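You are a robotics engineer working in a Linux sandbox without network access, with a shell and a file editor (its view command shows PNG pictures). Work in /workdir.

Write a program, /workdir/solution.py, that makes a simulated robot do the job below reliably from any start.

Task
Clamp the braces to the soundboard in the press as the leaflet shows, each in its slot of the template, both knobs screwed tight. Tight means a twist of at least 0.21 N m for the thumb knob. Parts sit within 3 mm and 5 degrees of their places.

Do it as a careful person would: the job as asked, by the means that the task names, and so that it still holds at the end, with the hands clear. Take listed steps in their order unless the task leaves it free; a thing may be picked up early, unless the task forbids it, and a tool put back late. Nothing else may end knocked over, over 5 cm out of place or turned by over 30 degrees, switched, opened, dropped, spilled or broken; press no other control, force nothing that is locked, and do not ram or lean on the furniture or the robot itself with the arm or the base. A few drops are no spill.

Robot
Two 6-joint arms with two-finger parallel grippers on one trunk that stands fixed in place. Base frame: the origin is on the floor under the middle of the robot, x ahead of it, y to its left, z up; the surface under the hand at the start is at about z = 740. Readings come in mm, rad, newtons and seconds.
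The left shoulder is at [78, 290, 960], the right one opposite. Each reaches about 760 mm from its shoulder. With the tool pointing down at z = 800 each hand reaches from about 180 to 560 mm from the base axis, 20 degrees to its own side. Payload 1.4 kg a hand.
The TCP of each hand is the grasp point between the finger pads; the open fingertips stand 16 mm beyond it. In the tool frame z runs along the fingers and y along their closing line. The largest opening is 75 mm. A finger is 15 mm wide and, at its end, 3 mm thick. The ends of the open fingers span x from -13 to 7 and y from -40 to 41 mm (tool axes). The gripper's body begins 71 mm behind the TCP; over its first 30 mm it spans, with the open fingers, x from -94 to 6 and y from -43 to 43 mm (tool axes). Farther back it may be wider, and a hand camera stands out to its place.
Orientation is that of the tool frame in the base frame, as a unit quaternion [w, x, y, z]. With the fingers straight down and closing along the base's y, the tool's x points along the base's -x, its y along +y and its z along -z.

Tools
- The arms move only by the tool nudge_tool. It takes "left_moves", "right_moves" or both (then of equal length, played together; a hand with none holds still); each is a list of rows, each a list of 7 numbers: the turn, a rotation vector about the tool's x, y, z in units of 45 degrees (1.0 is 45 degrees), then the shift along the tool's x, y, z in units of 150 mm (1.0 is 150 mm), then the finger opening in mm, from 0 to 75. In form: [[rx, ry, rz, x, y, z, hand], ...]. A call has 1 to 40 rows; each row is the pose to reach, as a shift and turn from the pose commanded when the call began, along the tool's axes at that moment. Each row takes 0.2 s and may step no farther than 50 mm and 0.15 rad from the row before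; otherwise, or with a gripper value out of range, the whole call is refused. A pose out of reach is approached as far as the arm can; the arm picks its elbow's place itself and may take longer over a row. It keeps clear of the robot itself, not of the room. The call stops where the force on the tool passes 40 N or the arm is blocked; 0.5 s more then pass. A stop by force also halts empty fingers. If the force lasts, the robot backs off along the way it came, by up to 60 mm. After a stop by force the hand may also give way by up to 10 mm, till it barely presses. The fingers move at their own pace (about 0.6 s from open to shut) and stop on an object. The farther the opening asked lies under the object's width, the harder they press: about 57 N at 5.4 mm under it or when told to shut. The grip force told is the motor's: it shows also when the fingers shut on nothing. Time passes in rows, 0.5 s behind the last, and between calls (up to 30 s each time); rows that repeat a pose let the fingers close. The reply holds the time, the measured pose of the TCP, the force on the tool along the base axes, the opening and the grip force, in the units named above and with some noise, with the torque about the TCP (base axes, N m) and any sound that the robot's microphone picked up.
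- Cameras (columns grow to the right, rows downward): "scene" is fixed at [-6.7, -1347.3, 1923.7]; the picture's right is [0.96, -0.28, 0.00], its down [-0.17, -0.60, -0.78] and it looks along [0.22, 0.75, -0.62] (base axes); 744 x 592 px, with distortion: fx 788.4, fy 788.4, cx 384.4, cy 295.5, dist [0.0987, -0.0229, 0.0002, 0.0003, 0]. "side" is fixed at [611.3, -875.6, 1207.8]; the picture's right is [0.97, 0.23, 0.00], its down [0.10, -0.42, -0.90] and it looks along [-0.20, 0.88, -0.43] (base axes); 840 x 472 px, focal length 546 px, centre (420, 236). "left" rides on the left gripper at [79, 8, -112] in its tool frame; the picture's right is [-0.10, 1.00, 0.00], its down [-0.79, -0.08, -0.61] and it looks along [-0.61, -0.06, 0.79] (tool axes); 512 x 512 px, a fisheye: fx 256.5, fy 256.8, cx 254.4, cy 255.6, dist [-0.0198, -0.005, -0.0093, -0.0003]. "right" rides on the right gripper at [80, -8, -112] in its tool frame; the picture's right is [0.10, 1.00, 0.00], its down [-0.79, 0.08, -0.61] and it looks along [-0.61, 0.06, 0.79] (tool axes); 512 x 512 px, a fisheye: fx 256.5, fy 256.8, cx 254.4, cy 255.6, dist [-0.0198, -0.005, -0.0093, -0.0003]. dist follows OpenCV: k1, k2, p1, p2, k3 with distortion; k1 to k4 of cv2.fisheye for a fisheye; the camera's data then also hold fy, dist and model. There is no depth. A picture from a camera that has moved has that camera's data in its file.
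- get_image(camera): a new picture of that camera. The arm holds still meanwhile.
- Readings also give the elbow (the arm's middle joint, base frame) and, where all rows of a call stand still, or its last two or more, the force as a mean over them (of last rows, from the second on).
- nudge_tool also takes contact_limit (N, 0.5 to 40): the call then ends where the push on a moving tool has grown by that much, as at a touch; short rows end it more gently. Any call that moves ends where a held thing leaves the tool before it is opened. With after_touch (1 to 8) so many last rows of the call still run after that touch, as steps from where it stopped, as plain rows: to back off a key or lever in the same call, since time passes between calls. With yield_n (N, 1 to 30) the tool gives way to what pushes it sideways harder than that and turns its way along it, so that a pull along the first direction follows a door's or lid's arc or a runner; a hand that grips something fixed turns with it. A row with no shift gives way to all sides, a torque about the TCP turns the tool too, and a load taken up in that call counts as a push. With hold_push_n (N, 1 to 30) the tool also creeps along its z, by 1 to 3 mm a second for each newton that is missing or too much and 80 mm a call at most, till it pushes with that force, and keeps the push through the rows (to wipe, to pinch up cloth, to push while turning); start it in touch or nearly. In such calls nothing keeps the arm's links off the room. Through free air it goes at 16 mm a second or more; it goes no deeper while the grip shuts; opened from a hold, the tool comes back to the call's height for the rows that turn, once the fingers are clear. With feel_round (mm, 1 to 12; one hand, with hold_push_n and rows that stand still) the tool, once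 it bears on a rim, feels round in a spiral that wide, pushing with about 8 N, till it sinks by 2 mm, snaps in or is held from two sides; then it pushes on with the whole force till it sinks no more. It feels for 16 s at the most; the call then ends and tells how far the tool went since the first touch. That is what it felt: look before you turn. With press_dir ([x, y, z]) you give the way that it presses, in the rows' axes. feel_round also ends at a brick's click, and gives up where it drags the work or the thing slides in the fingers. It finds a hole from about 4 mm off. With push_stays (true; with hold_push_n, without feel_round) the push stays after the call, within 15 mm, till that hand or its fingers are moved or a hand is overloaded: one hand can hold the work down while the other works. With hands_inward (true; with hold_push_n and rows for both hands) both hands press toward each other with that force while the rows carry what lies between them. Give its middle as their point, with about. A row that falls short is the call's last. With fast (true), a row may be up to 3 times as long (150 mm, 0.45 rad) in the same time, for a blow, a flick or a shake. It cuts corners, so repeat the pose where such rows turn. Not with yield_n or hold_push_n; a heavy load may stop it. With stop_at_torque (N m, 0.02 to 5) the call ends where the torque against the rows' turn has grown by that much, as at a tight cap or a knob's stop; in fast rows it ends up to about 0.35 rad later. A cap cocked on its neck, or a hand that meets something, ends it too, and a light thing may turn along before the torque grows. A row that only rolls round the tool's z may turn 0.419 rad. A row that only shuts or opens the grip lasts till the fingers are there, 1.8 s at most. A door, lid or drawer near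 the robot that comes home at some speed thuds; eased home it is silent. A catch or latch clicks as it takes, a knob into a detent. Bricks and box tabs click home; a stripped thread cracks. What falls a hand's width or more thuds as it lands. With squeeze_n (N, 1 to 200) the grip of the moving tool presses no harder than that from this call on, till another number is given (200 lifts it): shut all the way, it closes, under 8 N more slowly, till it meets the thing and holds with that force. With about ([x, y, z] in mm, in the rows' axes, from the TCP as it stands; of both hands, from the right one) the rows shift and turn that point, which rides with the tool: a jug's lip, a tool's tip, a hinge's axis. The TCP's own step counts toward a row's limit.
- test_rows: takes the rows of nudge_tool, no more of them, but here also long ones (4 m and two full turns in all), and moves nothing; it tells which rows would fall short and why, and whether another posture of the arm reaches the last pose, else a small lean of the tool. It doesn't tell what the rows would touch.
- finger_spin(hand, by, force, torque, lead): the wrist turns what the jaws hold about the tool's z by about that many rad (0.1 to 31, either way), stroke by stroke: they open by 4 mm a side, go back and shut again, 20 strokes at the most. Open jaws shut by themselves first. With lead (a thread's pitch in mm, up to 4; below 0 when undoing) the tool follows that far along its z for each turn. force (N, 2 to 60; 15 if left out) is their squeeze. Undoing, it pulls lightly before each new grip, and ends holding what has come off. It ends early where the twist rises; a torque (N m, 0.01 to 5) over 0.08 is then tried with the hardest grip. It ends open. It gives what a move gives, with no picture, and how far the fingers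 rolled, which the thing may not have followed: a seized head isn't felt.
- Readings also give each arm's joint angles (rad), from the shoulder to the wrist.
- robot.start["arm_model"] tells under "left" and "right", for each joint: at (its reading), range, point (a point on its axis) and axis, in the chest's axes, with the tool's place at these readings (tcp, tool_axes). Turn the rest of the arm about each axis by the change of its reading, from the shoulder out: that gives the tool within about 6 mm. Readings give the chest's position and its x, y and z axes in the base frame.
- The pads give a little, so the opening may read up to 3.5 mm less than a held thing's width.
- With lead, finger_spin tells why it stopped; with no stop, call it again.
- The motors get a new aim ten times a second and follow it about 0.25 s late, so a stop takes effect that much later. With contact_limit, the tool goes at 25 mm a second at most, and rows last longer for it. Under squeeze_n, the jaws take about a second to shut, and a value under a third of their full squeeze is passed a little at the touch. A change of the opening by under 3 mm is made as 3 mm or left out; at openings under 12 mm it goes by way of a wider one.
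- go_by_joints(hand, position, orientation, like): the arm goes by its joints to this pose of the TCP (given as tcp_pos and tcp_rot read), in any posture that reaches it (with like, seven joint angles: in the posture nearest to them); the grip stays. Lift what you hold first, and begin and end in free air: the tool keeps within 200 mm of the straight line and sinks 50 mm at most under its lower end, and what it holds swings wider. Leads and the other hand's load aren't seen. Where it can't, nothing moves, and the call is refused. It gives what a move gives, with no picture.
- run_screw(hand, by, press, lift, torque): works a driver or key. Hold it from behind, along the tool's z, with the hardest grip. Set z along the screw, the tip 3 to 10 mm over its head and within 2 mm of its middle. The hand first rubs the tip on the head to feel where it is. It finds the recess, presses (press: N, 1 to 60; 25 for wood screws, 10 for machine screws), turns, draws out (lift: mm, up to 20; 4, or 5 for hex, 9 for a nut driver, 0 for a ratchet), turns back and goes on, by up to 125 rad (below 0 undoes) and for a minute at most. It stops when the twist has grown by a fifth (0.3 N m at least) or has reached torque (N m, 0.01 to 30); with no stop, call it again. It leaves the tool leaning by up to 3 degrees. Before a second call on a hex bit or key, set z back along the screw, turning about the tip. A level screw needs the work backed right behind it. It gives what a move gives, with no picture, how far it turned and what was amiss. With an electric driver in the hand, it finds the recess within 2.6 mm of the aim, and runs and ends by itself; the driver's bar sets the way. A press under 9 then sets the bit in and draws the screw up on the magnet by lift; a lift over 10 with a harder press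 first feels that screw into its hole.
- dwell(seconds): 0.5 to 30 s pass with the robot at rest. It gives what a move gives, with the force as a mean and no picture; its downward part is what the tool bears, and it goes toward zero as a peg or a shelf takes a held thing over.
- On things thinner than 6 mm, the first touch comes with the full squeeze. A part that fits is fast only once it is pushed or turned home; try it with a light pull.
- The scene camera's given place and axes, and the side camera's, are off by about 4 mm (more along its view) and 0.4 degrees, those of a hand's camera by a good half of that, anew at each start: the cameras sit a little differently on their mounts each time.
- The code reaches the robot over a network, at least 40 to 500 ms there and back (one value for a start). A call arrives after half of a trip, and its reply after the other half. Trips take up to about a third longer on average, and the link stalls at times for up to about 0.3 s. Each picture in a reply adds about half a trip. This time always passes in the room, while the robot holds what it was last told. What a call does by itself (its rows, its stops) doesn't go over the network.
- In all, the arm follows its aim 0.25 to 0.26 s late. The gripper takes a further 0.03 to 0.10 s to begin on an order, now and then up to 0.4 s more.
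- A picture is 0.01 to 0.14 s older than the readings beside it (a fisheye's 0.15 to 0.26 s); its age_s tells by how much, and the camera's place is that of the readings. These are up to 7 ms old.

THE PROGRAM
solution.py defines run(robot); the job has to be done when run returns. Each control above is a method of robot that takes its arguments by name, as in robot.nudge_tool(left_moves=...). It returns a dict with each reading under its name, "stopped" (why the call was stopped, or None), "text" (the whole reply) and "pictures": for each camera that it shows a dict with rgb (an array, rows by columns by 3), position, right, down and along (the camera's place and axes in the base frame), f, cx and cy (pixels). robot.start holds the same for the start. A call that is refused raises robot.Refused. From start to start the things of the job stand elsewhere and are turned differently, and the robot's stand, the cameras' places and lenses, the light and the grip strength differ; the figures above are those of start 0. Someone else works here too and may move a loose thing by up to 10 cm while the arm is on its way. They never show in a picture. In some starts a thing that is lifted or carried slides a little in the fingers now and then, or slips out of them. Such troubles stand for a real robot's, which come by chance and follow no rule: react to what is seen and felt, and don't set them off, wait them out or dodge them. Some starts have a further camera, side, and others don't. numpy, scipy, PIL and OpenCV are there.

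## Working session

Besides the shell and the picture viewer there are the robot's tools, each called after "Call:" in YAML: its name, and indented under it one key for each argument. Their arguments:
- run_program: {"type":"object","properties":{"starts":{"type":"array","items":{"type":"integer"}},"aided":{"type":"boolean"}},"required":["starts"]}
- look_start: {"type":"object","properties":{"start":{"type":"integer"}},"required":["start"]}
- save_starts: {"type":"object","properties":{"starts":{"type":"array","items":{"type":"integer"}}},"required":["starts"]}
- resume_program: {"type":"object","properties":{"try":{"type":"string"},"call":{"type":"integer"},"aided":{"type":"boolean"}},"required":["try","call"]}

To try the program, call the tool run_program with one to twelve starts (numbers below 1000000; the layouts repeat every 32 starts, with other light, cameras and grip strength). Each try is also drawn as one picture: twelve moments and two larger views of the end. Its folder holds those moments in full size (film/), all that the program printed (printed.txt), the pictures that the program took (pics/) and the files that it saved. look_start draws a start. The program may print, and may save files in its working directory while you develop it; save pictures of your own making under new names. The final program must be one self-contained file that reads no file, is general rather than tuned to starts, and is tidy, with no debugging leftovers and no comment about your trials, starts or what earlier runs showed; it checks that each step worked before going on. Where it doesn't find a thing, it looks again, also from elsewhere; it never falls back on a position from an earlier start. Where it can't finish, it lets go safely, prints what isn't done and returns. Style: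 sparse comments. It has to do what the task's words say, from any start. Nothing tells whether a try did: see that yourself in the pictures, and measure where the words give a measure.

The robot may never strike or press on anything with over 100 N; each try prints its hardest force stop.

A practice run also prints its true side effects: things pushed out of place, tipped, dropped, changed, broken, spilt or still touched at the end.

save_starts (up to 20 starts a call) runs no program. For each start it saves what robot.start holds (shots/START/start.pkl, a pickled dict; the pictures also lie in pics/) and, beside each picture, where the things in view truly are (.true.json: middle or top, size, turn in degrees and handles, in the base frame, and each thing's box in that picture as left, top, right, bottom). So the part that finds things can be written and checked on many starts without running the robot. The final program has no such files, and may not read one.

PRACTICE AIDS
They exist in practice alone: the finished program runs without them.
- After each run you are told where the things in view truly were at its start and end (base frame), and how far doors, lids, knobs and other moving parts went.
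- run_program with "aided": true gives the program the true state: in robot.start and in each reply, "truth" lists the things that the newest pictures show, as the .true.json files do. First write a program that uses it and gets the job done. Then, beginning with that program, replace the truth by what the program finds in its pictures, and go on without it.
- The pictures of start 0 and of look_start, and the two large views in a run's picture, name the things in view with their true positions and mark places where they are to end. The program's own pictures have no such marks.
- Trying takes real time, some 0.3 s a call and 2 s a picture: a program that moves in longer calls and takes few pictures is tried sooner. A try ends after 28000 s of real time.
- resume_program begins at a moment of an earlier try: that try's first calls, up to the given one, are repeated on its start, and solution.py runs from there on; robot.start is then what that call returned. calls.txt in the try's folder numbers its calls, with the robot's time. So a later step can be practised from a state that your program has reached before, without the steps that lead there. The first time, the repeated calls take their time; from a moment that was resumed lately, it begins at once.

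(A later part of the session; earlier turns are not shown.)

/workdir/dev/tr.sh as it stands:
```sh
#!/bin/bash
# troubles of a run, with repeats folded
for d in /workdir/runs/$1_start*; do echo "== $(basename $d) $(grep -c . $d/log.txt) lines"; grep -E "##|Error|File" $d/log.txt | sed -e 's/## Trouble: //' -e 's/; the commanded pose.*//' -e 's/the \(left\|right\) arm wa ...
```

Call:
run_program:
  starts: [385,388,389,392,395,396,397,401,404,408,409,414]

```text
start 385: the program ran to its end; ended at 1867 s after 905 calls; force stops 0; side effects: none; picture: runs/063_start385/film.png
truly, at the start (base frame, mm): spruce soundboard middle [483.0, 267.0, 765.0], turned -180.0 degrees; orange template middle [511.0, -256.0, 767.0], turned 179.0 degrees; cross brace middle [693.0, -232.0, 748.0], turned 14.0 degrees; cross brace middle [666.0, -322.0, 748.0], turned 162.0 degrees; tail block middle [331.0, -348.0, 748.0], turned -105.0 degrees; fan brace middle [365.0, -494.0, 748.0], turned 140.0 degrees; fan brace middle [742.0, -472.0, 748.0], turned -179.0 degrees; fan brace middle [462.0, -472.0, 748.0], turned -175.0 degrees; clear caul middle [383.0, 2.0, 757.0], turned -92.0 degrees; thumb knob middle [559.0, 395.0, 748.0], turned -44.0 degrees; thumb knob middle [382.0, 440.0, 748.0], turned -111.0 degrees; template rest middle [496.0, -255.0, 752.0], turned -91.0 degrees; brace holder middle [504.0, -402.0, 743.0], turned -90.0 degrees; soundboard rest middle [468.0, 267.0, 752.0], turned -90.0 degrees; press base middle [585.0, -10.0, 774.0], turned -90.0 degrees
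truly, at the end (base frame, mm): spruce soundboard middle [570.0, -15.0, 765.0], turned -96.0 degrees; orange template middle [570.0, -14.0, 770.0], turned -96.0 degrees; cross brace middle [571.0, -4.0, 774.0], turned -6.0 degrees; cross brace middle [579.0, 73.0, 774.0], turned 174.0 degrees; tail block middle [560.0, -113.0, 774.0], turned 174.0 degrees; fan brace middle [565.0, -59.0, 774.0], turned 84.0 degrees; fan brace middle [531.0, -55.0, 774.0], turned -103.0 degrees; fan brace middle [599.0, -62.0, 774.0], turned -89.0 degrees; clear caul middle [569.0, -15.0, 799.0], turned -96.0 degrees; thumb knob middle [556.0, -145.0, 801.0], turned 118.0 degrees; thumb knob middle [583.0, 116.0, 801.0], turned -175.0 degrees; brace holder middle [504.0, -402.0, 743.0], turned -90.0 degrees; soundboard rest middle [468.0, 267.0, 752.0], turned -90.0 degrees; template rest middle [496.0, -255.0, 752.0], turned -91.0 degrees
left: [] real 1717

start 388: the program ran to its end; ended at 1824 s after 963 calls; force stops 0; side effects: none; picture: runs/063_start388/film.png
truly, at the start (base frame, mm): spruce soundboard middle [567.0, 320.0, 765.0], turned -176.0 degrees; orange template middle [510.0, -219.0, 767.0], turned 180.0 degrees; cross brace middle [472.0, -457.0, 748.0], turned -96.0 degrees; cross brace middle [398.0, -472.0, 748.0], turned 100.0 degrees; tail block middle [751.0, -240.0, 748.0], turned 97.0 degrees; fan brace middle [544.0, -301.0, 748.0], turned -5.0 degrees; fan brace middle [550.0, -456.0, 748.0], turned -107.0 degrees; fan brace middle [683.0, -476.0, 748.0], turned 21.0 degrees; clear caul middle [390.0, 33.0, 757.0], turned -86.0 degrees; thumb knob middle [402.0, 511.0, 748.0], turned 130.0 degrees; thumb knob middle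 [529.0, 460.0, 748.0], turned -121.0 degrees; brace holder middle [504.0, -352.0, 743.0], turned -90.0 degrees; soundboard rest middle [552.0, 319.0, 752.0], turned -86.0 degrees; template rest middle [495.0, -218.0, 752.0], turned -90.0 degrees
truly, at the end (base frame, mm): spruce soundboard middle [569.0, 44.0, 765.0], turned -84.0 degrees; orange template middle [569.0, 45.0, 770.0], turned -84.0 degrees; cross brace middle [568.0, 55.0, 774.0], turned 6.0 degrees; cross brace middle [559.0, 132.0, 774.0], turned -174.0 degrees; tail block middle [580.0, -53.0, 774.0], turned 6.0 degrees; fan brace middle [574.0, 0.0, 774.0], turned -84.0 degrees; fan brace middle [608.0, 4.0, 774.0], turned -77.0 degrees; fan brace middle [540.0, -2.0, 774.0], turned 89.0 degrees; clear caul middle [569.0, 45.0, 799.0], turned -84.0 degrees; thumb knob middle [555.0, 175.0, 801.0], turned 63.0 degrees; thumb knob middle [583.0, -85.0, 801.0], turned 22.0 degrees; brace holder middle [504.0, -352.0, 743.0], turned -90.0 degrees; soundboard rest middle [552.0, 319.0, 752.0], turned -86.0 degrees; template rest middle [495.0, -218.0, 752.0], turned -90.0 degrees
left: [] real 1748

start 389: the program ran to its end; ended at 1687 s after 922 calls; force stops 0; side effects: none; picture: runs/063_start389/film.png
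truly, at the start (base frame, mm): spruce soundboard middle [540.0, 373.0, 765.0], turned 179.0 degrees; orange template middle [464.0, -202.0, 767.0], turned -180.0 degrees; cross brace middle [420.0, -296.0, 748.0], turned 6.0 degrees; cross brace middle [557.0, -489.0, 748.0], turned -129.0 degrees; tail block middle [712.0, -337.0, 748.0], turned 11.0 degrees; fan brace middle [650.0, -159.0, 748.0], turned -88.0 degrees; fan brace middle [549.0, -413.0, 743.0], turned 14.0 degrees; fan brace middle [392.0, -448.0, 748.0], turned 170.0 degrees; clear caul middle [358.0, 38.0, 757.0], turned -94.0 degrees; thumb knob middle [317.0, 381.0, 748.0], turned -120.0 degrees; thumb knob middle [345.0, 264.0, 748.0], turned 141.0 degrees; brace holder middle [454.0, -352.0, 743.0], turned -90.0 degrees; press base middle [535.0, 40.0, 774.0], turned -90.0 degrees; template rest middle [449.0, -201.0, 752.0], turned -90.0 degrees
truly, at the end (base frame, mm): spruce soundboard middle [534.0, 40.0, 765.0], turned -90.0 degrees; orange template middle [535.0, 40.0, 770.0], turned -90.0 degrees; cross brace middle [535.0, 128.0, 774.0], turned -180.0 degrees; cross brace middle [534.0, 51.0, 774.0], turned 180.0 degrees; tail block middle [535.0, -60.0, 774.0], turned 0.0 degrees; fan brace middle [534.0, -5.0, 774.0], turned -90.0 degrees; fan brace middle [501.0, -4.0, 774.0], turned -97.0 degrees; fan brace middle [568.0, -5.0, 774.0], turned -83.0 degrees; clear caul middle [534.0, 40.0, 799.0], turned -90.0 degrees; thumb knob middle [535.0, 171.0, 801.0], turned 166.0 degrees; thumb knob middle [535.0, -91.0, 801.0], turned 76.0 degrees; brace holder middle [454.0, -352.0, 743.0], turned -90.0 degrees; soundboard rest middle [525.0, 373.0, 752.0], turned -91.0 degrees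; template rest middle [449.0, -201.0, 752.0], turned -90.0 degrees
left: [] real 1587

start 392: the program ran to its end; ended at 2530 s after 1268 calls; force stops 4, the hardest at 40 N; side effects: none; picture: runs/063_start392/film.png
truly, at the start (base frame, mm): spruce soundboard middle [503.0, 285.0, 765.0], turned -179.0 degrees; orange template middle [503.0, -283.0, 767.0], turned 179.0 degrees; cross brace middle [335.0, -238.0, 748.0], turned 92.0 degrees; cross brace middle [438.0, -491.0, 748.0], turned -173.0 degrees; tail block middle [654.0, -333.0, 748.0], turned 14.0 degrees; fan brace middle [719.0, -224.0, 748.0], turned -127.0 degrees; fan brace middle [387.0, -458.0, 748.0], turned -177.0 degrees; fan brace middle [738.0, -417.0, 748.0], turned -175.0 degrees; clear caul middle [387.0, -3.0, 757.0], turned -91.0 degrees; thumb knob middle [725.0, 181.0, 748.0], turned -42.0 degrees; thumb knob middle [420.0, 440.0, 748.0], turned 54.0 degrees; soundboard rest middle [488.0, 285.0, 752.0], turned -89.0 degrees; press base middle [585.0, -10.0, 774.0], turned -90.0 degrees; brace holder middle [504.0, -402.0, 743.0], turned -90.0 degrees; template rest middle [488.0, -282.0, 752.0], turned -91.0 degrees
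truly, at the end (base frame, mm): spruce soundboard middle [583.0, -8.0, 765.0], turned -89.0 degrees; orange template middle [583.0, -8.0, 770.0], turned -89.0 degrees; cross brace middle [580.0, 80.0, 774.0], turned -179.0 degrees; cross brace middle [582.0, 1.0, 774.0], turned -179.0 degrees; tail block middle [586.0, -108.0, 774.0], turned 1.0 degrees; fan brace middle [550.0, -53.0, 774.0], turned -96.0 degrees; fan brace middle [618.0, -53.0, 774.0], turned -82.0 degrees; fan brace middle [584.0, -53.0, 774.0], turned -88.0 degrees; clear caul middle [582.0, -9.0, 799.0], turned -89.0 degrees; thumb knob middle [586.0, -140.0, 801.0], turned 57.0 degrees; thumb knob middle [579.0, 122.0, 801.0], turned -1.0 degrees; brace holder middle [504.0, -402.0, 743.0], turned -90.0 degrees; soundboard rest middle [488.0, 285.0, 752.0], turned -89.0 degrees; template rest middle [488.0, -282.0, 752.0], turned -91.0 degrees
left: [] real 2254

start 395: the program ran to its end; ended at 2092 s after 1026 calls; force stops 0; side effects: none; picture: runs/063_start395/film.png
truly, at the start (base frame, mm): spruce soundboard middle [581.0, 317.0, 765.0], turned 179.0 degrees; orange template middle [558.0, -205.0, 767.0], turned 178.0 degrees; cross brace middle [402.0, -205.0, 748.0], turned -82.0 degrees; cross brace middle [574.0, -437.0, 748.0], turned 99.0 degrees; tail block middle [533.0, -274.0, 748.0], turned -18.0 degrees; fan brace middle [758.0, -458.0, 748.0], turned 149.0 degrees; fan brace middle [438.0, -439.0, 748.0], turned 13.0 degrees; fan brace middle [753.0, -274.0, 748.0], turned -50.0 degrees; clear caul middle [443.0, 46.0, 757.0], turned -92.0 degrees; thumb knob middle [389.0, 315.0, 748.0], turned -47.0 degrees; thumb knob middle [416.0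, 467.0, 748.0], turned -170.0 degrees; brace holder middle [563.0, -350.0, 743.0], turned -89.0 degrees; soundboard rest middle [566.0, 318.0, 752.0], turned -91.0 degrees; template rest middle [543.0, -204.0, 752.0], turned -92.0 degrees
truly, at the end (base frame, mm): spruce soundboard middle [599.0, 48.0, 765.0], turned -77.0 degrees; orange template middle [599.0, 48.0, 770.0], turned -77.0 degrees; cross brace middle [579.0, 134.0, 774.0], turned 13.0 degrees; cross brace middle [596.0, 57.0, 774.0], turned -167.0 degrees; tail block middle [622.0, -49.0, 774.0], turned 13.0 degrees; fan brace middle [576.0, -4.0, 774.0], turned 96.0 degrees; fan brace middle [642.0, 11.0, 774.0], turned 110.0 degrees; fan brace middle [608.0, 4.0, 774.0], turned -77.0 degrees; clear caul middle [598.0, 47.0, 799.0], turned -77.0 degrees; thumb knob middle [569.0, 176.0, 801.0], turned -82.0 degrees; thumb knob middle [628.0, -80.0, 801.0], turned 74.0 degrees; brace holder middle [563.0, -350.0, 743.0], turned -89.0 degrees; soundboard rest middle [566.0, 318.0, 752.0], turned -91.0 degrees; template rest middle [543.0, -204.0, 752.0], turned -92.0 degrees
left: [] real 1953

start 396: the program ran to its end; ended at 1986 s after 953 calls; force stops 0; side effects: none; picture: runs/063_start396/film.png
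truly, at the start (base frame, mm): spruce soundboard middle [395.0, 212.0, 765.0], turned 179.0 degrees; orange template middle [410.0, -319.0, 767.0], turned 180.0 degrees; cross brace middle [287.0, -243.0, 748.0], turned -5.0 degrees; cross brace middle [707.0, -438.0, 748.0], turned 103.0 degrees; tail block middle [509.0, -562.0, 748.0], turned -68.0 degrees; fan brace middle [416.0, -530.0, 748.0], turned 152.0 degrees; fan brace middle [261.0, -361.0, 748.0], turned -104.0 degrees; fan brace middle [561.0, -409.0, 748.0], turned -24.0 degrees; clear caul middle [314.0, -55.0, 757.0], turned -93.0 degrees; thumb knob middle [477.0, 412.0, 748.0], turned 31.0 degrees; thumb knob middle [543.0, 199.0, 748.0], turned 21.0 degrees; brace holder middle [404.0, -452.0, 743.0], turned -90.0 degrees; soundboard rest middle [380.0, 212.0, 752.0], turned -91.0 degrees; press base middle [485.0, -60.0, 774.0], turned -90.0 degrees; template rest middle [395.0, -318.0, 752.0], turned -90.0 degrees
truly, at the end (base frame, mm): spruce soundboard middle [485.0, -59.0, 765.0], turned -90.0 degrees; orange template middle [485.0, -59.0, 770.0], turned -90.0 degrees; cross brace middle [484.0, -50.0, 774.0], turned 0.0 degrees; cross brace middle [485.0, 28.0, 774.0], turned 0.0 degrees; tail block middle [484.0, -159.0, 774.0], turned 0.0 degrees; fan brace middle [485.0, -105.0, 774.0], turned -90.0 degrees; fan brace middle [519.0, -104.0, 774.0], turned -83.0 degrees; fan brace middle [450.0, -104.0, 774.0], turned 83.0 degrees; clear caul middle [484.0, -59.0, 799.0], turned -90.0 degrees; thumb knob middle [484.0, 71.0, 801.0], turned -40.0 degrees; thumb knob middle [485.0, -191.0, 801.0], turned -151.0 degrees; brace holder middle [404.0, -452.0, 743.0], turned -90.0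 degrees; template rest middle [395.0, -318.0, 752.0], turned -90.0 degrees; soundboard rest middle [380.0, 212.0, 752.0], turned -90.0 degrees
left: [] real 1890

start 397: the program ran to its end; ended at 2024 s after 921 calls; force stops 0; side effects: none; picture: runs/063_start397/film.png
truly, at the start (base frame, mm): spruce soundboard middle [504.0, 266.0, 765.0], turned -178.0 degrees; orange template middle [510.0, -268.0, 767.0], turned -180.0 degrees; cross brace middle [652.0, -300.0, 748.0], turned 81.0 degrees; cross brace middle [481.0, -532.0, 748.0], turned -37.0 degrees; tail block middle [355.0, -488.0, 748.0], turned -89.0 degrees; fan brace middle [715.0, -429.0, 748.0], turned -100.0 degrees; fan brace middle [517.0, -423.0, 752.0], turned 0.0 degrees; fan brace middle [712.0, -261.0, 748.0], turned -42.0 degrees; clear caul middle [389.0, -31.0, 757.0], turned -90.0 degrees; thumb knob middle [651.0, 396.0, 748.0], turned 118.0 degrees; thumb knob middle [534.0, 376.0, 748.0], turned 45.0 degrees; brace holder middle [504.0, -402.0, 743.0], turned -90.0 degrees; soundboard rest middle [489.0, 265.0, 752.0], turned -88.0 degrees; press base middle [585.0, -10.0, 774.0], turned -90.0 degrees; template rest middle [495.0, -268.0, 752.0], turned -90.0 degrees
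truly, at the end (base frame, mm): spruce soundboard middle [570.0, -14.0, 765.0], turned -96.0 degrees; orange template middle [570.0, -13.0, 770.0], turned -96.0 degrees; cross brace middle [570.0, -3.0, 774.0], turned 175.0 degrees; cross brace middle [578.0, 74.0, 774.0], turned -6.0 degrees; tail block middle [558.0, -112.0, 774.0], turned -6.0 degrees; fan brace middle [565.0, -57.0, 774.0], turned -96.0 degrees; fan brace middle [599.0, -61.0, 774.0], turned 91.0 degrees; fan brace middle [530.0, -54.0, 774.0], turned 77.0 degrees; clear caul middle [569.0, -14.0, 799.0], turned -96.0 degrees; thumb knob middle [556.0, -144.0, 801.0], turned -76.0 degrees; thumb knob middle [583.0, 117.0, 801.0], turned -11.0 degrees; brace holder middle [504.0, -402.0, 743.0], turned -90.0 degrees; template rest middle [495.0, -268.0, 752.0], turned -90.0 degrees; soundboard rest middle [489.0, 265.0, 752.0], turned -88.0 degrees
left: [] real 1780

start 401: the program ran to its end; ended at 1800 s after 959 calls; force stops 0; side effects: none; picture: runs/063_start401/film.png
truly, at the start (base frame, mm): spruce soundboard middle [485.0, 300.0, 765.0], turned 173.0 degrees; orange template middle [517.0, -271.0, 767.0], turned 176.0 degrees; cross brace middle [410.0, -379.0, 752.0], turned -3.0 degrees; cross brace middle [533.0, -202.0, 748.0], turned -10.0 degrees; tail block middle [342.0, -301.0, 748.0], turned -84.0 degrees; fan brace middle [734.0, -400.0, 748.0], turned 70.0 degrees; fan brace middle [653.0, -524.0, 748.0], turned 11.0 degrees; fan brace middle [426.0, -538.0, 748.0], turned -53.0 degrees; clear caul middle [401.0, -16.0, 757.0], turned -93.0 degrees; thumb knob middle [676.0, 473.0, 748.0], turned -9.0 degrees; thumb knob middle [513.0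, 489.0, 748.0], turned 3.0 degrees; soundboard rest middle [470.0, 302.0, 752.0], turned -97.0 degrees; brace holder middle [502.0, -405.0, 743.0], turned -93.0 degrees; template rest middle [502.0, -270.0, 752.0], turned -94.0 degrees
truly, at the end (base frame, mm): spruce soundboard middle [575.0, -14.0, 765.0], turned -94.0 degrees; orange template middle [576.0, -14.0, 770.0], turned -94.0 degrees; cross brace middle [581.0, 74.0, 774.0], turned 176.0 degrees; cross brace middle [576.0, -3.0, 774.0], turned -4.0 degrees; tail block middle [570.0, -113.0, 774.0], turned 176.0 degrees; fan brace middle [572.0, -58.0, 774.0], turned 86.0 degrees; fan brace middle [539.0, -57.0, 774.0], turned -101.0 degrees; fan brace middle [606.0, -60.0, 774.0], turned -87.0 degrees; clear caul middle [575.0, -14.0, 799.0], turned -94.0 degrees; thumb knob middle [567.0, -144.0, 801.0], turned 144.0 degrees; thumb knob middle [584.0, 117.0, 801.0], turned -60.0 degrees; brace holder middle [502.0, -405.0, 743.0], turned -93.0 degrees; soundboard rest middle [471.0, 302.0, 752.0], turned -97.0 degrees; template rest middle [502.0, -270.0, 752.0], turned -94.0 degrees
left: [] real 1669

start 404: the program ran to its end; ended at 1582 s after 857 calls; force stops 0; side effects: none; picture: runs/063_start404/film.png
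truly, at the start (base frame, mm): spruce soundboard middle [435.0, 298.0, 765.0], turned -169.0 degrees; orange template middle [514.0, -258.0, 767.0], turned 180.0 degrees; cross brace middle [286.0, -502.0, 748.0], turned -54.0 degrees; cross brace middle [282.0, -259.0, 748.0], turned 150.0 degrees; tail block middle [591.0, -454.0, 748.0], turned -71.0 degrees; fan brace middle [479.0, -555.0, 748.0], turned -165.0 degrees; fan brace middle [500.0, -462.0, 743.0], turned -14.0 degrees; fan brace middle [663.0, -307.0, 748.0], turned 32.0 degrees; clear caul middle [292.0, -16.0, 757.0], turned 79.0 degrees; thumb knob middle [576.0, 228.0, 748.0], turned 136.0 degrees; thumb knob middle [273.0, 298.0, 748.0], turned -49.0 degrees; soundboard rest middle [420.0, 295.0, 752.0], turned -79.0 degrees; brace holder middle [404.0, -402.0, 743.0], turned -90.0 degrees; template rest middle [499.0, -257.0, 752.0], turned -90.0 degrees; press base middle [485.0, -10.0, 774.0], turned -90.0 degrees
truly, at the end (base frame, mm): spruce soundboard middle [485.0, -11.0, 765.0], turned -90.0 degrees; orange template middle [485.0, -10.0, 770.0], turned -90.0 degrees; cross brace middle [485.0, 78.0, 774.0], turned 0.0 degrees; cross brace middle [485.0, 0.0, 774.0], turned 180.0 degrees; tail block middle [484.0, -110.0, 774.0], turned -1.0 degrees; fan brace middle [519.0, -55.0, 774.0], turned -83.0 degrees; fan brace middle [451.0, -55.0, 774.0], turned 83.0 degrees; fan brace middle [485.0, -56.0, 774.0], turned 90.0 degrees; clear caul middle [485.0, -11.0, 799.0], turned 90.0 degrees; thumb knob middle [485.0, -141.0, 801.0], turned 94.0 degrees; thumb knob middle [485.0, 121.0, 801.0], turned -165.0 degrees; brace holder middle [404.0, -402.0, 743.0], turned -90.0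 degrees; soundboard rest middle [420.0, 295.0, 752.0], turned -79.0 degrees; template rest middle [499.0, -257.0, 752.0], turned -90.0 degrees
left: [] real 1429

start 408: the program ran to its end; ended at 1722 s after 913 calls; force stops 0; side effects: none; picture: runs/063_start408/film.png
truly, at the start (base frame, mm): spruce soundboard middle [462.0, 227.0, 765.0], turned 173.0 degrees; orange template middle [450.0, -332.0, 767.0], turned -172.0 degrees; cross brace middle [391.0, -580.0, 748.0], turned -98.0 degrees; cross brace middle [323.0, -564.0, 748.0], turned -77.0 degrees; tail block middle [527.0, -567.0, 748.0], turned 69.0 degrees; fan brace middle [532.0, -254.0, 748.0], turned 4.0 degrees; fan brace middle [425.0, -506.0, 748.0], turned -13.0 degrees; fan brace middle [602.0, -517.0, 743.0], turned 160.0 degrees; clear caul middle [363.0, -71.0, 757.0], turned -93.0 degrees; thumb knob middle [353.0, 389.0, 748.0], turned 43.0 degrees; thumb knob middle [605.0, 424.0, 748.0], turned 150.0 degrees; soundboard rest middle [447.0, 229.0, 752.0], turned -97.0 degrees; brace holder middle [454.0, -452.0, 743.0], turned -90.0 degrees; press base middle [535.0, -60.0, 774.0], turned -90.0 degrees; template rest middle [435.0, -334.0, 752.0], turned -82.0 degrees
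truly, at the end (base frame, mm): spruce soundboard middle [534.0, -60.0, 765.0], turned -90.0 degrees; orange template middle [535.0, -61.0, 770.0], turned -90.0 degrees; cross brace middle [535.0, -50.0, 774.0], turned 0.0 degrees; cross brace middle [535.0, 28.0, 774.0], turned 0.0 degrees; tail block middle [536.0, -161.0, 774.0], turned 180.0 degrees; fan brace middle [535.0, -106.0, 774.0], turned 90.0 degrees; fan brace middle [569.0, -105.0, 774.0], turned 97.0 degrees; fan brace middle [500.0, -106.0, 774.0], turned -97.0 degrees; clear caul middle [535.0, -60.0, 799.0], turned -90.0 degrees; thumb knob middle [534.0, 71.0, 801.0], turned -28.0 degrees; thumb knob middle [534.0, -191.0, 801.0], turned -47.0 degrees; brace holder middle [454.0, -452.0, 743.0], turned -90.0 degrees; template rest middle [435.0, -334.0, 752.0], turned -82.0 degrees; soundboard rest middle [447.0, 229.0, 752.0], turned -97.0 degrees
left: [] real 1495

start 409: the program ran to its end; ended at 1693 s after 850 calls; force stops 0; side effects: none; picture: runs/063_start409/film.png
truly, at the start (base frame, mm): spruce soundboard middle [401.0, 191.0, 765.0], turned 170.0 degrees; orange template middle [460.0, -369.0, 767.0], turned 180.0 degrees; cross brace middle [307.0, -328.0, 748.0], turned 149.0 degrees; cross brace middle [668.0, -577.0, 748.0], turned 80.0 degrees; tail block middle [474.0, -575.0, 748.0], turned 136.0 degrees; fan brace middle [425.0, -644.0, 748.0], turned 49.0 degrees; fan brace middle [637.0, -337.0, 748.0], turned 77.0 degrees; fan brace middle [388.0, -450.0, 748.0], turned 11.0 degrees; clear caul middle [374.0, -119.0, 757.0], turned -91.0 degrees; thumb knob middle [284.0, -118.0, 748.0], turned 97.0 degrees; thumb knob middle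 [574.0, 346.0, 748.0], turned -125.0 degrees; soundboard rest middle [386.0, 193.0, 752.0], turned -100.0 degrees; brace holder middle [454.0, -502.0, 743.0], turned -90.0 degrees; press base middle [535.0, -110.0, 774.0], turned -90.0 degrees; template rest middle [445.0, -368.0, 752.0], turned -90.0 degrees
truly, at the end (base frame, mm): spruce soundboard middle [535.0, -111.0, 765.0], turned -90.0 degrees; orange template middle [535.0, -110.0, 770.0], turned -90.0 degrees; cross brace middle [535.0, -21.0, 774.0], turned 180.0 degrees; cross brace middle [534.0, -99.0, 774.0], turned 180.0 degrees; tail block middle [533.0, -209.0, 774.0], turned 180.0 degrees; fan brace middle [534.0, -154.0, 774.0], turned -90.0 degrees; fan brace middle [500.0, -154.0, 774.0], turned 82.0 degrees; fan brace middle [568.0, -154.0, 774.0], turned 97.0 degrees; clear caul middle [535.0, -110.0, 799.0], turned 90.0 degrees; thumb knob middle [535.0, 21.0, 801.0], turned 107.0 degrees; thumb knob middle [535.0, -241.0, 801.0], turned 2.0 degrees; brace holder middle [454.0, -502.0, 743.0], turned -90.0 degrees; template rest middle [445.0, -368.0, 752.0], turned -90.0 degrees; soundboard rest middle [383.0, 194.0, 752.0], turned -100.0 degrees
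left: [] real 1538

start 414: the program ran to its end; ended at 1752 s after 934 calls; force stops 0; side effects: none; picture: runs/063_start414/film.png
truly, at the start (base frame, mm): spruce soundboard middle [414.0, 291.0, 765.0], turned 178.0 degrees; orange template middle [477.0, -272.0, 767.0], turned -177.0 degrees; cross brace middle [746.0, -471.0, 748.0], turned 154.0 degrees; cross brace middle [547.0, -535.0, 748.0], turned 30.0 degrees; tail block middle [287.0, -292.0, 748.0], turned -31.0 degrees; fan brace middle [442.0, -529.0, 748.0], turned 73.0 degrees; fan brace middle [297.0, -518.0, 748.0], turned 82.0 degrees; fan brace middle [686.0, -346.0, 748.0], turned 123.0 degrees; clear caul middle [335.0, -12.0, 757.0], turned -91.0 degrees; thumb knob middle [620.0, 190.0, 748.0], turned -5.0 degrees; thumb knob middle [463.0, 508.0, 748.0], turned 45.0 degrees; soundboard rest middle [399.0, 292.0, 752.0], turned -92.0 degrees; press base middle [535.0, -10.0, 774.0], turned -90.0 degrees; brace holder middle [454.0, -402.0, 743.0], turned -90.0 degrees; template rest middle [462.0, -273.0, 752.0], turned -87.0 degrees; leaflet middle [752.0, 60.0, 873.0], turned -91.0 degrees
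truly, at the end (base frame, mm): spruce soundboard middle [535.0, -11.0, 765.0], turned -90.0 degrees; orange template middle [535.0, -10.0, 770.0], turned -90.0 degrees; cross brace middle [535.0, 1.0, 774.0], turned 180.0 degrees; cross brace middle [536.0, 79.0, 774.0], turned 0.0 degrees; tail block middle [535.0, -110.0, 774.0], turned -179.0 degrees; fan brace middle [535.0, -55.0, 774.0], turned 90.0 degrees; fan brace middle [569.0, -54.0, 774.0], turned 97.0 degrees; fan brace middle [501.0, -54.0, 774.0], turned 83.0 degrees; clear caul middle [535.0, -10.0, 799.0], turned -90.0 degrees; thumb knob middle [534.0, -141.0, 801.0], turned 153.0 degrees; thumb knob middle [535.0, 121.0, 801.0], turned -13.0 degrees; brace holder middle [454.0, -402.0, 743.0], turned -90.0 degrees; soundboard rest middle [399.0, 292.0, 752.0], turned -92.0 degrees; template rest middle [462.0, -273.0, 752.0], turned -87.0 degrees
left: [] real 1614
```

```bash
cd /workdir; dev/tr.sh 063; cat /tmp/t407.txt | tail -30; for d in runs/063_start*; do echo $d $(grep stroke $d/log.txt | grep -oE "most [0-9.]+" | tail -3 | tr '\n' ' '); done
```

```text
== 063_start385 206 lines
  [890s c466 p119] the caul is not where it was
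  [1867s c905 p155] ## left: [] real 1717
== 063_start388 213 lines
  [1824s c963 p157] ## left: [] real 1748
== 063_start389 207 lines
  [526s c322 p87] the fingers missed the fan brace
  [819s c496 p127] the caul is not where it was
  [1687s c922 p164] ## left: [] real 1587
== 063_start392 286 lines
  [1371s c740 p179] the knob cannot be reached
  [1443s c770 p184] stopped in row 12 (left hand): the force on the tool passed its limit at 40 N (the readings are from after the stop)
  [1502s c796 p189] stopped in row 17 (left hand): the force on the tool passed its limit at 40 N (the readings are from after the stop)
  [1508s c799 p189] stopped in row 4 (left hand): the force on the tool passed its limit at 40 N (the readings are from after the stop)
  [1511s c800 p189] stopped in row 8 (left hand): the force on the tool passed its limit at 40 N (the readings are from after the stop)
  [1671s c871 p200] the knob does not go in
  [2530s c1268 p217] ## left: [] real 2254
== 063_start395 216 lines
  [406s c217 p62] the cross brace is not where it was
  [945s c484 p120] the caul is not where it was
  [2022s c989 p154] stopped in row 4 (right hand): the held thing left the tool
  [2091s c1026 p159] ## left: [] real 1953
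== 063_start396 217 lines
  [99s c50 p15] stopped in row 8 (left hand): the held thing left the tool
  [950s c503 p118] stopped in row 9 (right hand): the held thing left the tool
  [1198s c617 p151] out of reach
  [1986s c953 p169] ## left: [] real 1890
== 063_start397 206 lines
  [2024s c921 p155] ## left: [] real 1780
== 063_start401 227 lines
  [674s c384 p106] the fingers missed the tail block
  [986s c562 p149] the knob does not go in
  [1800s c959 p167] ## left: [] real 1669
== 063_start404 190 lines
  [1582s c857 p151] ## left: [] real 1429
== 063_start408 200 lines
  [1722s c913 p156] ## left: [] real 1495
== 063_start409 196 lines
  [1693s c850 p151] ## left: [] real 1538
== 063_start414 222 lines
  [196s c103 p27] the fingers missed the template
  [1752s c934 p171] ## left: [] real 1614
628 0.06967329675224936 0.26138174419949767
runs/063_start385 most 0.04 most 0.34 most 0.38
runs/063_start388 most 0.11 most 0.36 most 0.36
runs/063_start389 most 0.05 most 0.42 most 0.38
runs/063_start392 most 0.05 most 0.34 most 0.39
runs/063_start395 most 0.15 most 0.34 most 0.43
runs/063_start396 most 0.18 most 0.37 most 0.37
runs/063_start397 most 0.27 most 0.34 most 0.39
runs/063_start401 most 0.22 most 0.35 most 0.43
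runs/063_start404 most 0.03 most 0.36 most 0.37
runs/063_start408 most 0.02 most 0.39 most 0.35
runs/063_start409 most 0.04 most 0.37 most 0.36
runs/063_start414 most 0.04 most 0.41 most 0.34
```

```bash
cd /workdir; grep -nE "" runs/063_start392/log.txt | sed -n '/done the caul/,/done putting on the right/p' | cut -c1-200 | grep -v "mend" | head -90
```

```text
182:[1298s c700 p168] done the caul real 1122
183:[1301s c703 p169] scan [316. -56.] []
184:[1309s c706 p170] scan [374. 433.] ['knob17@404,449 0.85']
185:[1324s c716 p172] took @407,449 lean 0 knob left tilt 30 [ 0.    0.   10.23] span 30 width 29.4 calls 10
188:[1334s c723 p175]    keys [ 1.43 -0.8  15.44  1.43 -0.71 14.7 ] shares [0.88, 0.15, 0.17, 0.19, 0.81]
189:[1339s c725 p175]    rub True [-0.3  0.4  6.5]: [-0.4  0.9  4.1]
190:[1343s c726 p175]    rub True [-0.4  0.9  4.1]: [ 0.6  1.  -0.3]
191:[1343s c727 p176]    keys [ 0.4   1.52 -0.07  0.41  1.95 -0.12] shares [0.9, 0.09, 0.14, 0.09, 0.77]
192:[1351s c733 p177] proud knob -0.2 [0.84, 0.91] []
193:[1351s c733 p177] done putting on the left knob real 1168
194:[1361s c737 p178] scan [318. -54.] []
195:[1371s c740 p179] scan [554. 210.] ['knob17@713,186 0.71']
196:[1371s c740 p179] ## Trouble: the knob cannot be reached
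197:[1380s c745 p180] press [571.66 -11.7 ] 89.9 [0.87] []
198:[1384s c748 p181] scan [515. 226.] ['knob17@716,180 0.73']
199:[1384s c748 p181] again knob [  0.    -0.     3.08 713.48 186.47 738.35] []
200:[1395s c752 p182] scan [319. -53.] []
201:[1404s c755 p183] scan [557. 207.] ['knob17@715,188 0.74']
202:[1443s c770 p184] ## Trouble: the left arm was stopped: stopped in row 12 (left hand): the force on the tool passed its limit at 40 N (the readings are from after the stop); the commanded pose is 
203:[1456s c778 p186] scan [522. 223.] ['knob17@717,180 0.73']
204:[1456s c778 p186] again knob [  0.    -0.    -3.09 717.52 182.46 740.34] []
205:[1468s c783 p187] scan [318. -52.] []
206:[1478s c786 p188] scan [562. 203.] ['knob17@715,188 0.73']
207:[1502s c796 p189] ## Trouble: the left arm was stopped: stopped in row 17 (left hand): the force on the tool passed its limit at 40 N (the readings are from after the stop); the commanded pose is 
208:[1508s c799 p189] ## Trouble: the left arm was stopped: stopped in row 4 (left hand): the force on the tool passed its limit at 40 N (the readings are from after the stop); the commanded pose is n
209:[1511s c800 p189] ## Trouble: the left arm was stopped: stopped in row 8 (left hand): the force on the tool passed its limit at 40 N (the readings are from after the stop); the commanded pose is n
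210:[1530s c808 p189] put [  0.    0.    0.7 356.    8.  740. ]
211:[1535s c810 p190] press [571.29 -12.9 ] 89.8 [0.85] []
212:[1537s c812 p191] scan [303.  60.] ['knob17@355,13 0.82']
213:[1537s c812 p191] again knob [  0.    0.    0.7 356.    8.  740. ] []
214:[1549s c817 p192] scan [313. -53.] []
215:[1559s c820 p193] scan [328.  35.] ['knob17@356,14 0.84']
216:[1591s c835 p195] took @346,1 lean 0 knob right tilt 25 [0.   0.   9.93] span 30 width 29.8 calls 14
220:[1633s c861 p199]    keys [11.06  7.22 -2.2  11.98  5.04  6.06] shares [0.86, 0.11, 0.25, 0.14, 0.92]
221:[1635s c862 p199]    rub True [12.5  5.8  1.7]: [12.5  5.8  1.7]
222:[1668s c869 p199]    rub False [12.5  5.8  1.7]: [12.9  5.1  2.8] [11.9  5.8  3.3] [12.7  4.6  3.1] [12.7  4.8  3. ] [12.7  4.1  3.1] [12.2  5.   3. ] [12.6  4.1  3.3]
223:[1668s c870 p200]    keys [12.12  4.76  5.02 12.14  4.27  3.81] shares [0.88, 0.15, 0.18, 0.18, 0.96]
224:[1671s c871 p200]    keys [12.93  4.34  5.51 12.96  4.28  3.96] shares [0.88, 0.15, 0.18, 0.18, 0.96]
225:[1671s c871 p200] ## Trouble: the knob does not go in
226:[1694s c882 p200] put [   0.     0.     0.7  420.  -504.   740. ]
227:[1702s c886 p201] press [573.31 -13.28] 89.7 [0.9] []
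228:[1706s c888 p202] scan [ 355. -474.] ['knob17@434,-507 0.79']
229:[1706s c888 p202] again knob [   0.     0.     0.7  420.  -504.   740. ] []
230:[1712s c891 p203] scan [319. -52.] []
231:[1716s c893 p204] scan [ 390. -488.] ['knob17@433,-507 0.84']
232:[1731s c902 p206] took @429,-508 lean 0 knob right tilt 30 [ 0.    0.   10.23] span 30 width 28.8 calls 9
235:[1755s c919 p209]    keys [-0.94  0.89 14.41 -0.94  0.84 13.9 ] shares [0.92, 0.11, 0.12, 0.23, 0.84]
236:[1757s c920 p209]    rub True [ 0.4 -0.1  3.7]: [ 0.4 -0.1  3.7]
237:[1762s c921 p209]    rub True [ 0.4 -0.1  3.7]: [-1.2 -1.2 -0.3]
238:[1762s c922 p210]    keys [-0.65  0.16 -0.54 -0.65  0.64 -0.51] shares [0.89, 0.12, 0.15, 0.21, 0.63, 0.9, 0.9, 0.9]
239:[1770s c928 p211] proud knob 0.1 [0.98, 1.0] []
240:[1770s c928 p211] done putting on the right knob real 1530
```

```bash
cd /workdir; for s in 385 389 395; do echo == $s; grep -B6 -A6 "caul is not where" runs/063_start$s/log.txt | cut -c1-200; done; echo; grep -B8 -A8 "held thing left" runs/063_start395/log.txt | cut -c1-200;  grep -B5 -A8 "out of reach" runs/063_start396/log.txt | cut -c1-200
```

```text
== 385
[851s c443 p114]    rub True [-1.3  0.1  1.9]: [-0.5  0.8  0.4]
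[851s c444 p115]    keys [-0.46  0.27  0.67 -0.46  0.63  0.54] shares [0.35, 0.06, 0.06, 0.04, 0.88]
[860s c450 p116] proud tail block 0.4 [0.83, 0.97] []
[860s c450 p116] done tail block 1 real 707
[886s c464 p118] press [566.89  -6.08] 85.0 [0.83] []
[886s c464 p118] drew 30 14
[890s c466 p119] ## Trouble: the caul is not where it was
[900s c472 p120] press [566.5   -5.03] 85.2 [0.82] []
[910s c475 p121] again caul [ -0.01  -0.02   1.62 398.65  52.52 737.67] []
[933s c485 p123] took @399,42 lean 0 caul right tilt 50 [ 0.    0.   19.12] span 22 width 21.8 calls 9
[942s c490 p124]    mend 3 [-0.07  0.17 -0.06 -0.06  0.    0.  ]
[950s c496 p125]    mend 5 [-0.24 -0.39  0.01 -0.05  0.1   0.  ]
[950s c497 p126]    keys [ 0.47 -0.98  4.12  0.48 -1.93  6.06] shares [0.74, 0.74, 0.24, 0.21, 0.16, 0.24, 0.23, 0.24, 0.09, 0.13, 0.14, 0.2, 0.22, 0.26, 0.09, 0.08, 0.67, 0.62, 0.96]
== 389
[788s c482 p124]    keys [-1.2  -0.12 10.62 -1.2  -0.37 10.74] shares [0.76, 0.59, 0.27, 0.4, 0.88]
[794s c484 p124]    rub True [-0.5  0.2  6. ]: [-0.1 -1.5  3.2]
[801s c486 p124]    rub True [-0.1 -1.5  3.2]: [-0.9 -3.2  0.9] [-2.5  0.   0.2]
[801s c487 p125]    keys [-1.79  0.32  0.2  -1.79  0.21  0.76] shares [0.59, 0.35, 0.12, 0.2, 0.85]
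[809s c493 p126] proud tail block 0.1 [0.93, 0.97] []
[809s c493 p126] done tail block 1 real 680
[819s c496 p127] ## Trouble: the caul is not where it was
[830s c503 p128] press [533.38  32.71] 89.2 [0.79] []
[832s c505 p129] again caul [ -0.01  -0.01   1.51 372.17   5.66 737.2 ] []
[847s c514 p131] took @370,14 lean 0 caul left tilt 40 [ 0.    0.   18.75] span 22 width 21.8 calls 9
[860s c523 p132]    mend 7 [-0.81  0.7   0.16  0.13 -0.42  0.  ]
[869s c529 p133]    mend 5 [-0.33 -0.05 -0.42  0.09 -0.94  0.  ]
[880s c537 p134]    mend 7 [-0.8  -0.53 -0.37  0.04 -0.92  0.  ]
== 395
[899s c460 p115]    rub True [ 2.2 -0.3  4.2]: [ 0.5 -1.   0.7] [-0.6  0.  -0.3]
[899s c461 p116]    keys [ 0.16 -0.37 -0.34  0.16 -0.6  -0.18] shares [0.26, 0.06, 0.07, 0.05, 0.85]
[908s c467 p117] proud tail block 0.5 [0.7, 0.74, 0.73, 0.72, 0.99] []
[908s c467 p117] done tail block 1 real 719
[941s c482 p119] press [600.02  44.3 ] 103.5 [0.85] []
[941s c482 p119] drew 60 14
[945s c484 p120] ## Trouble: the caul is not where it was
[955s c489 p121] press [599.32  43.31] 103.4 [0.85] []
[958s c492 p122] again caul [ -0.02  -0.01   1.59 433.71  39.33 737.14] []
[975s c501 p124] took @434,47 lean 0 caul left tilt 50 [ 0.    0.   19.12] span 22 width 21.8 calls 9
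[990s c510 p125]    mend 7 [-0.36  0.63  1.28  0.    0.13  0.  ]
[1001s c518 p126]    mend 7 [ 0.43 -0.28  0.65  0.    0.04  0.  ]
[1005s c521 p127]    mend 2 [0.64 0.03 0.1  0.   0.08 0.  ]

[1828s c893 p154]    stroke right 50 71 -29 most 0.01 idle 0.17 calls 4
[1845s c900 p154]    stroke right 50 71 -29 most 0.00 idle 0.17 calls 4
[1872s c913 p154]    stroke right 50 71 -29 most 0.01 idle 0.16 calls 10
[1898s c926 p154]    stroke right 50 71 -29 most 0.05 idle 0.16 calls 10
[1924s c939 p154]    stroke right 50 71 -29 most 0.04 idle 0.14 calls 10
[1950s c952 p154]    stroke right 50 71 -29 most 0.03 idle 0.13 calls 10
[1975s c965 p154]    stroke right 50 71 -29 most 0.08 idle 0.12 calls 10
[2001s c978 p154]    stroke right 50 71 -29 most 0.15 idle 0.12 calls 10
[2022s c989 p154] ## Trouble: the right arm was stopped: stopped in row 4 (right hand): the held thing left the tool; the commanded pose is now the measured one
[2030s c994 p155] press [598.87  40.03] 102.4 [0.95] []
[2047s c1004 p156]    stroke right 50 71 -29 most 0.34 idle 0.12 calls 5
[2052s c1007 p157] proud knob 0.2 [0.93, 0.78] []
[2052s c1007 p157] done tightening the right knob real 1920
[2080s c1020 p158]    stroke left 30 46 -74 most 0.43 idle 0.09 calls 7
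[2085s c1023 p159] proud knob 0.2 [0.9, 0.79] []
[2085s c1023 p159] done rechecking the left knob real 1950
[2091s c1026 p159] ## left: [] real 1953
[1132s c591 p146] done putting on the left knob real 1016
[1141s c594 p147] scan [288. -97.] []
[1150s c597 p148] scan [456. 217.] ['knob17@565,188 0.77']
[1167s c605 p150] took @559,187 lean 0 knob left tilt 25 [0.   0.   9.93] span 30 width 28.1 calls 8
[1182s c611 p150] put [  0.    0.    0.7 292.  -24.  740. ]
[1198s c617 p151] ## Trouble: the right arm was stopped: out of reach
[1210s c623 p152] press [500.09 -72.22] 88.5 [0.94] []
[1213s c625 p153] scan [260. -60.] ['knob17@292,-21 0.84']
[1213s c625 p153] again knob [  0.    -0.     0.7  292.49 -20.65 740.8 ] []
[1215s c627 p154] scan [ 293. -101.] []
[1218s c629 p155] scan [266. -47.] ['knob17@292,-21 0.86']
[1236s c639 p157] took @294,-19 lean 0 knob right tilt 0 [0. 0. 8.] span 30 width 29.6 calls 10
[1244s c643 p158]    mend 2 [-0.19 -0.14 -0.04 -0.13  0.    0.  ]
[1244s c644 p159]    keys [ 0.72 -2.15 15.27  0.73 -2.23 14.83] shares [0.96, 0.53, 0.14, 0.08, 1.0]
```

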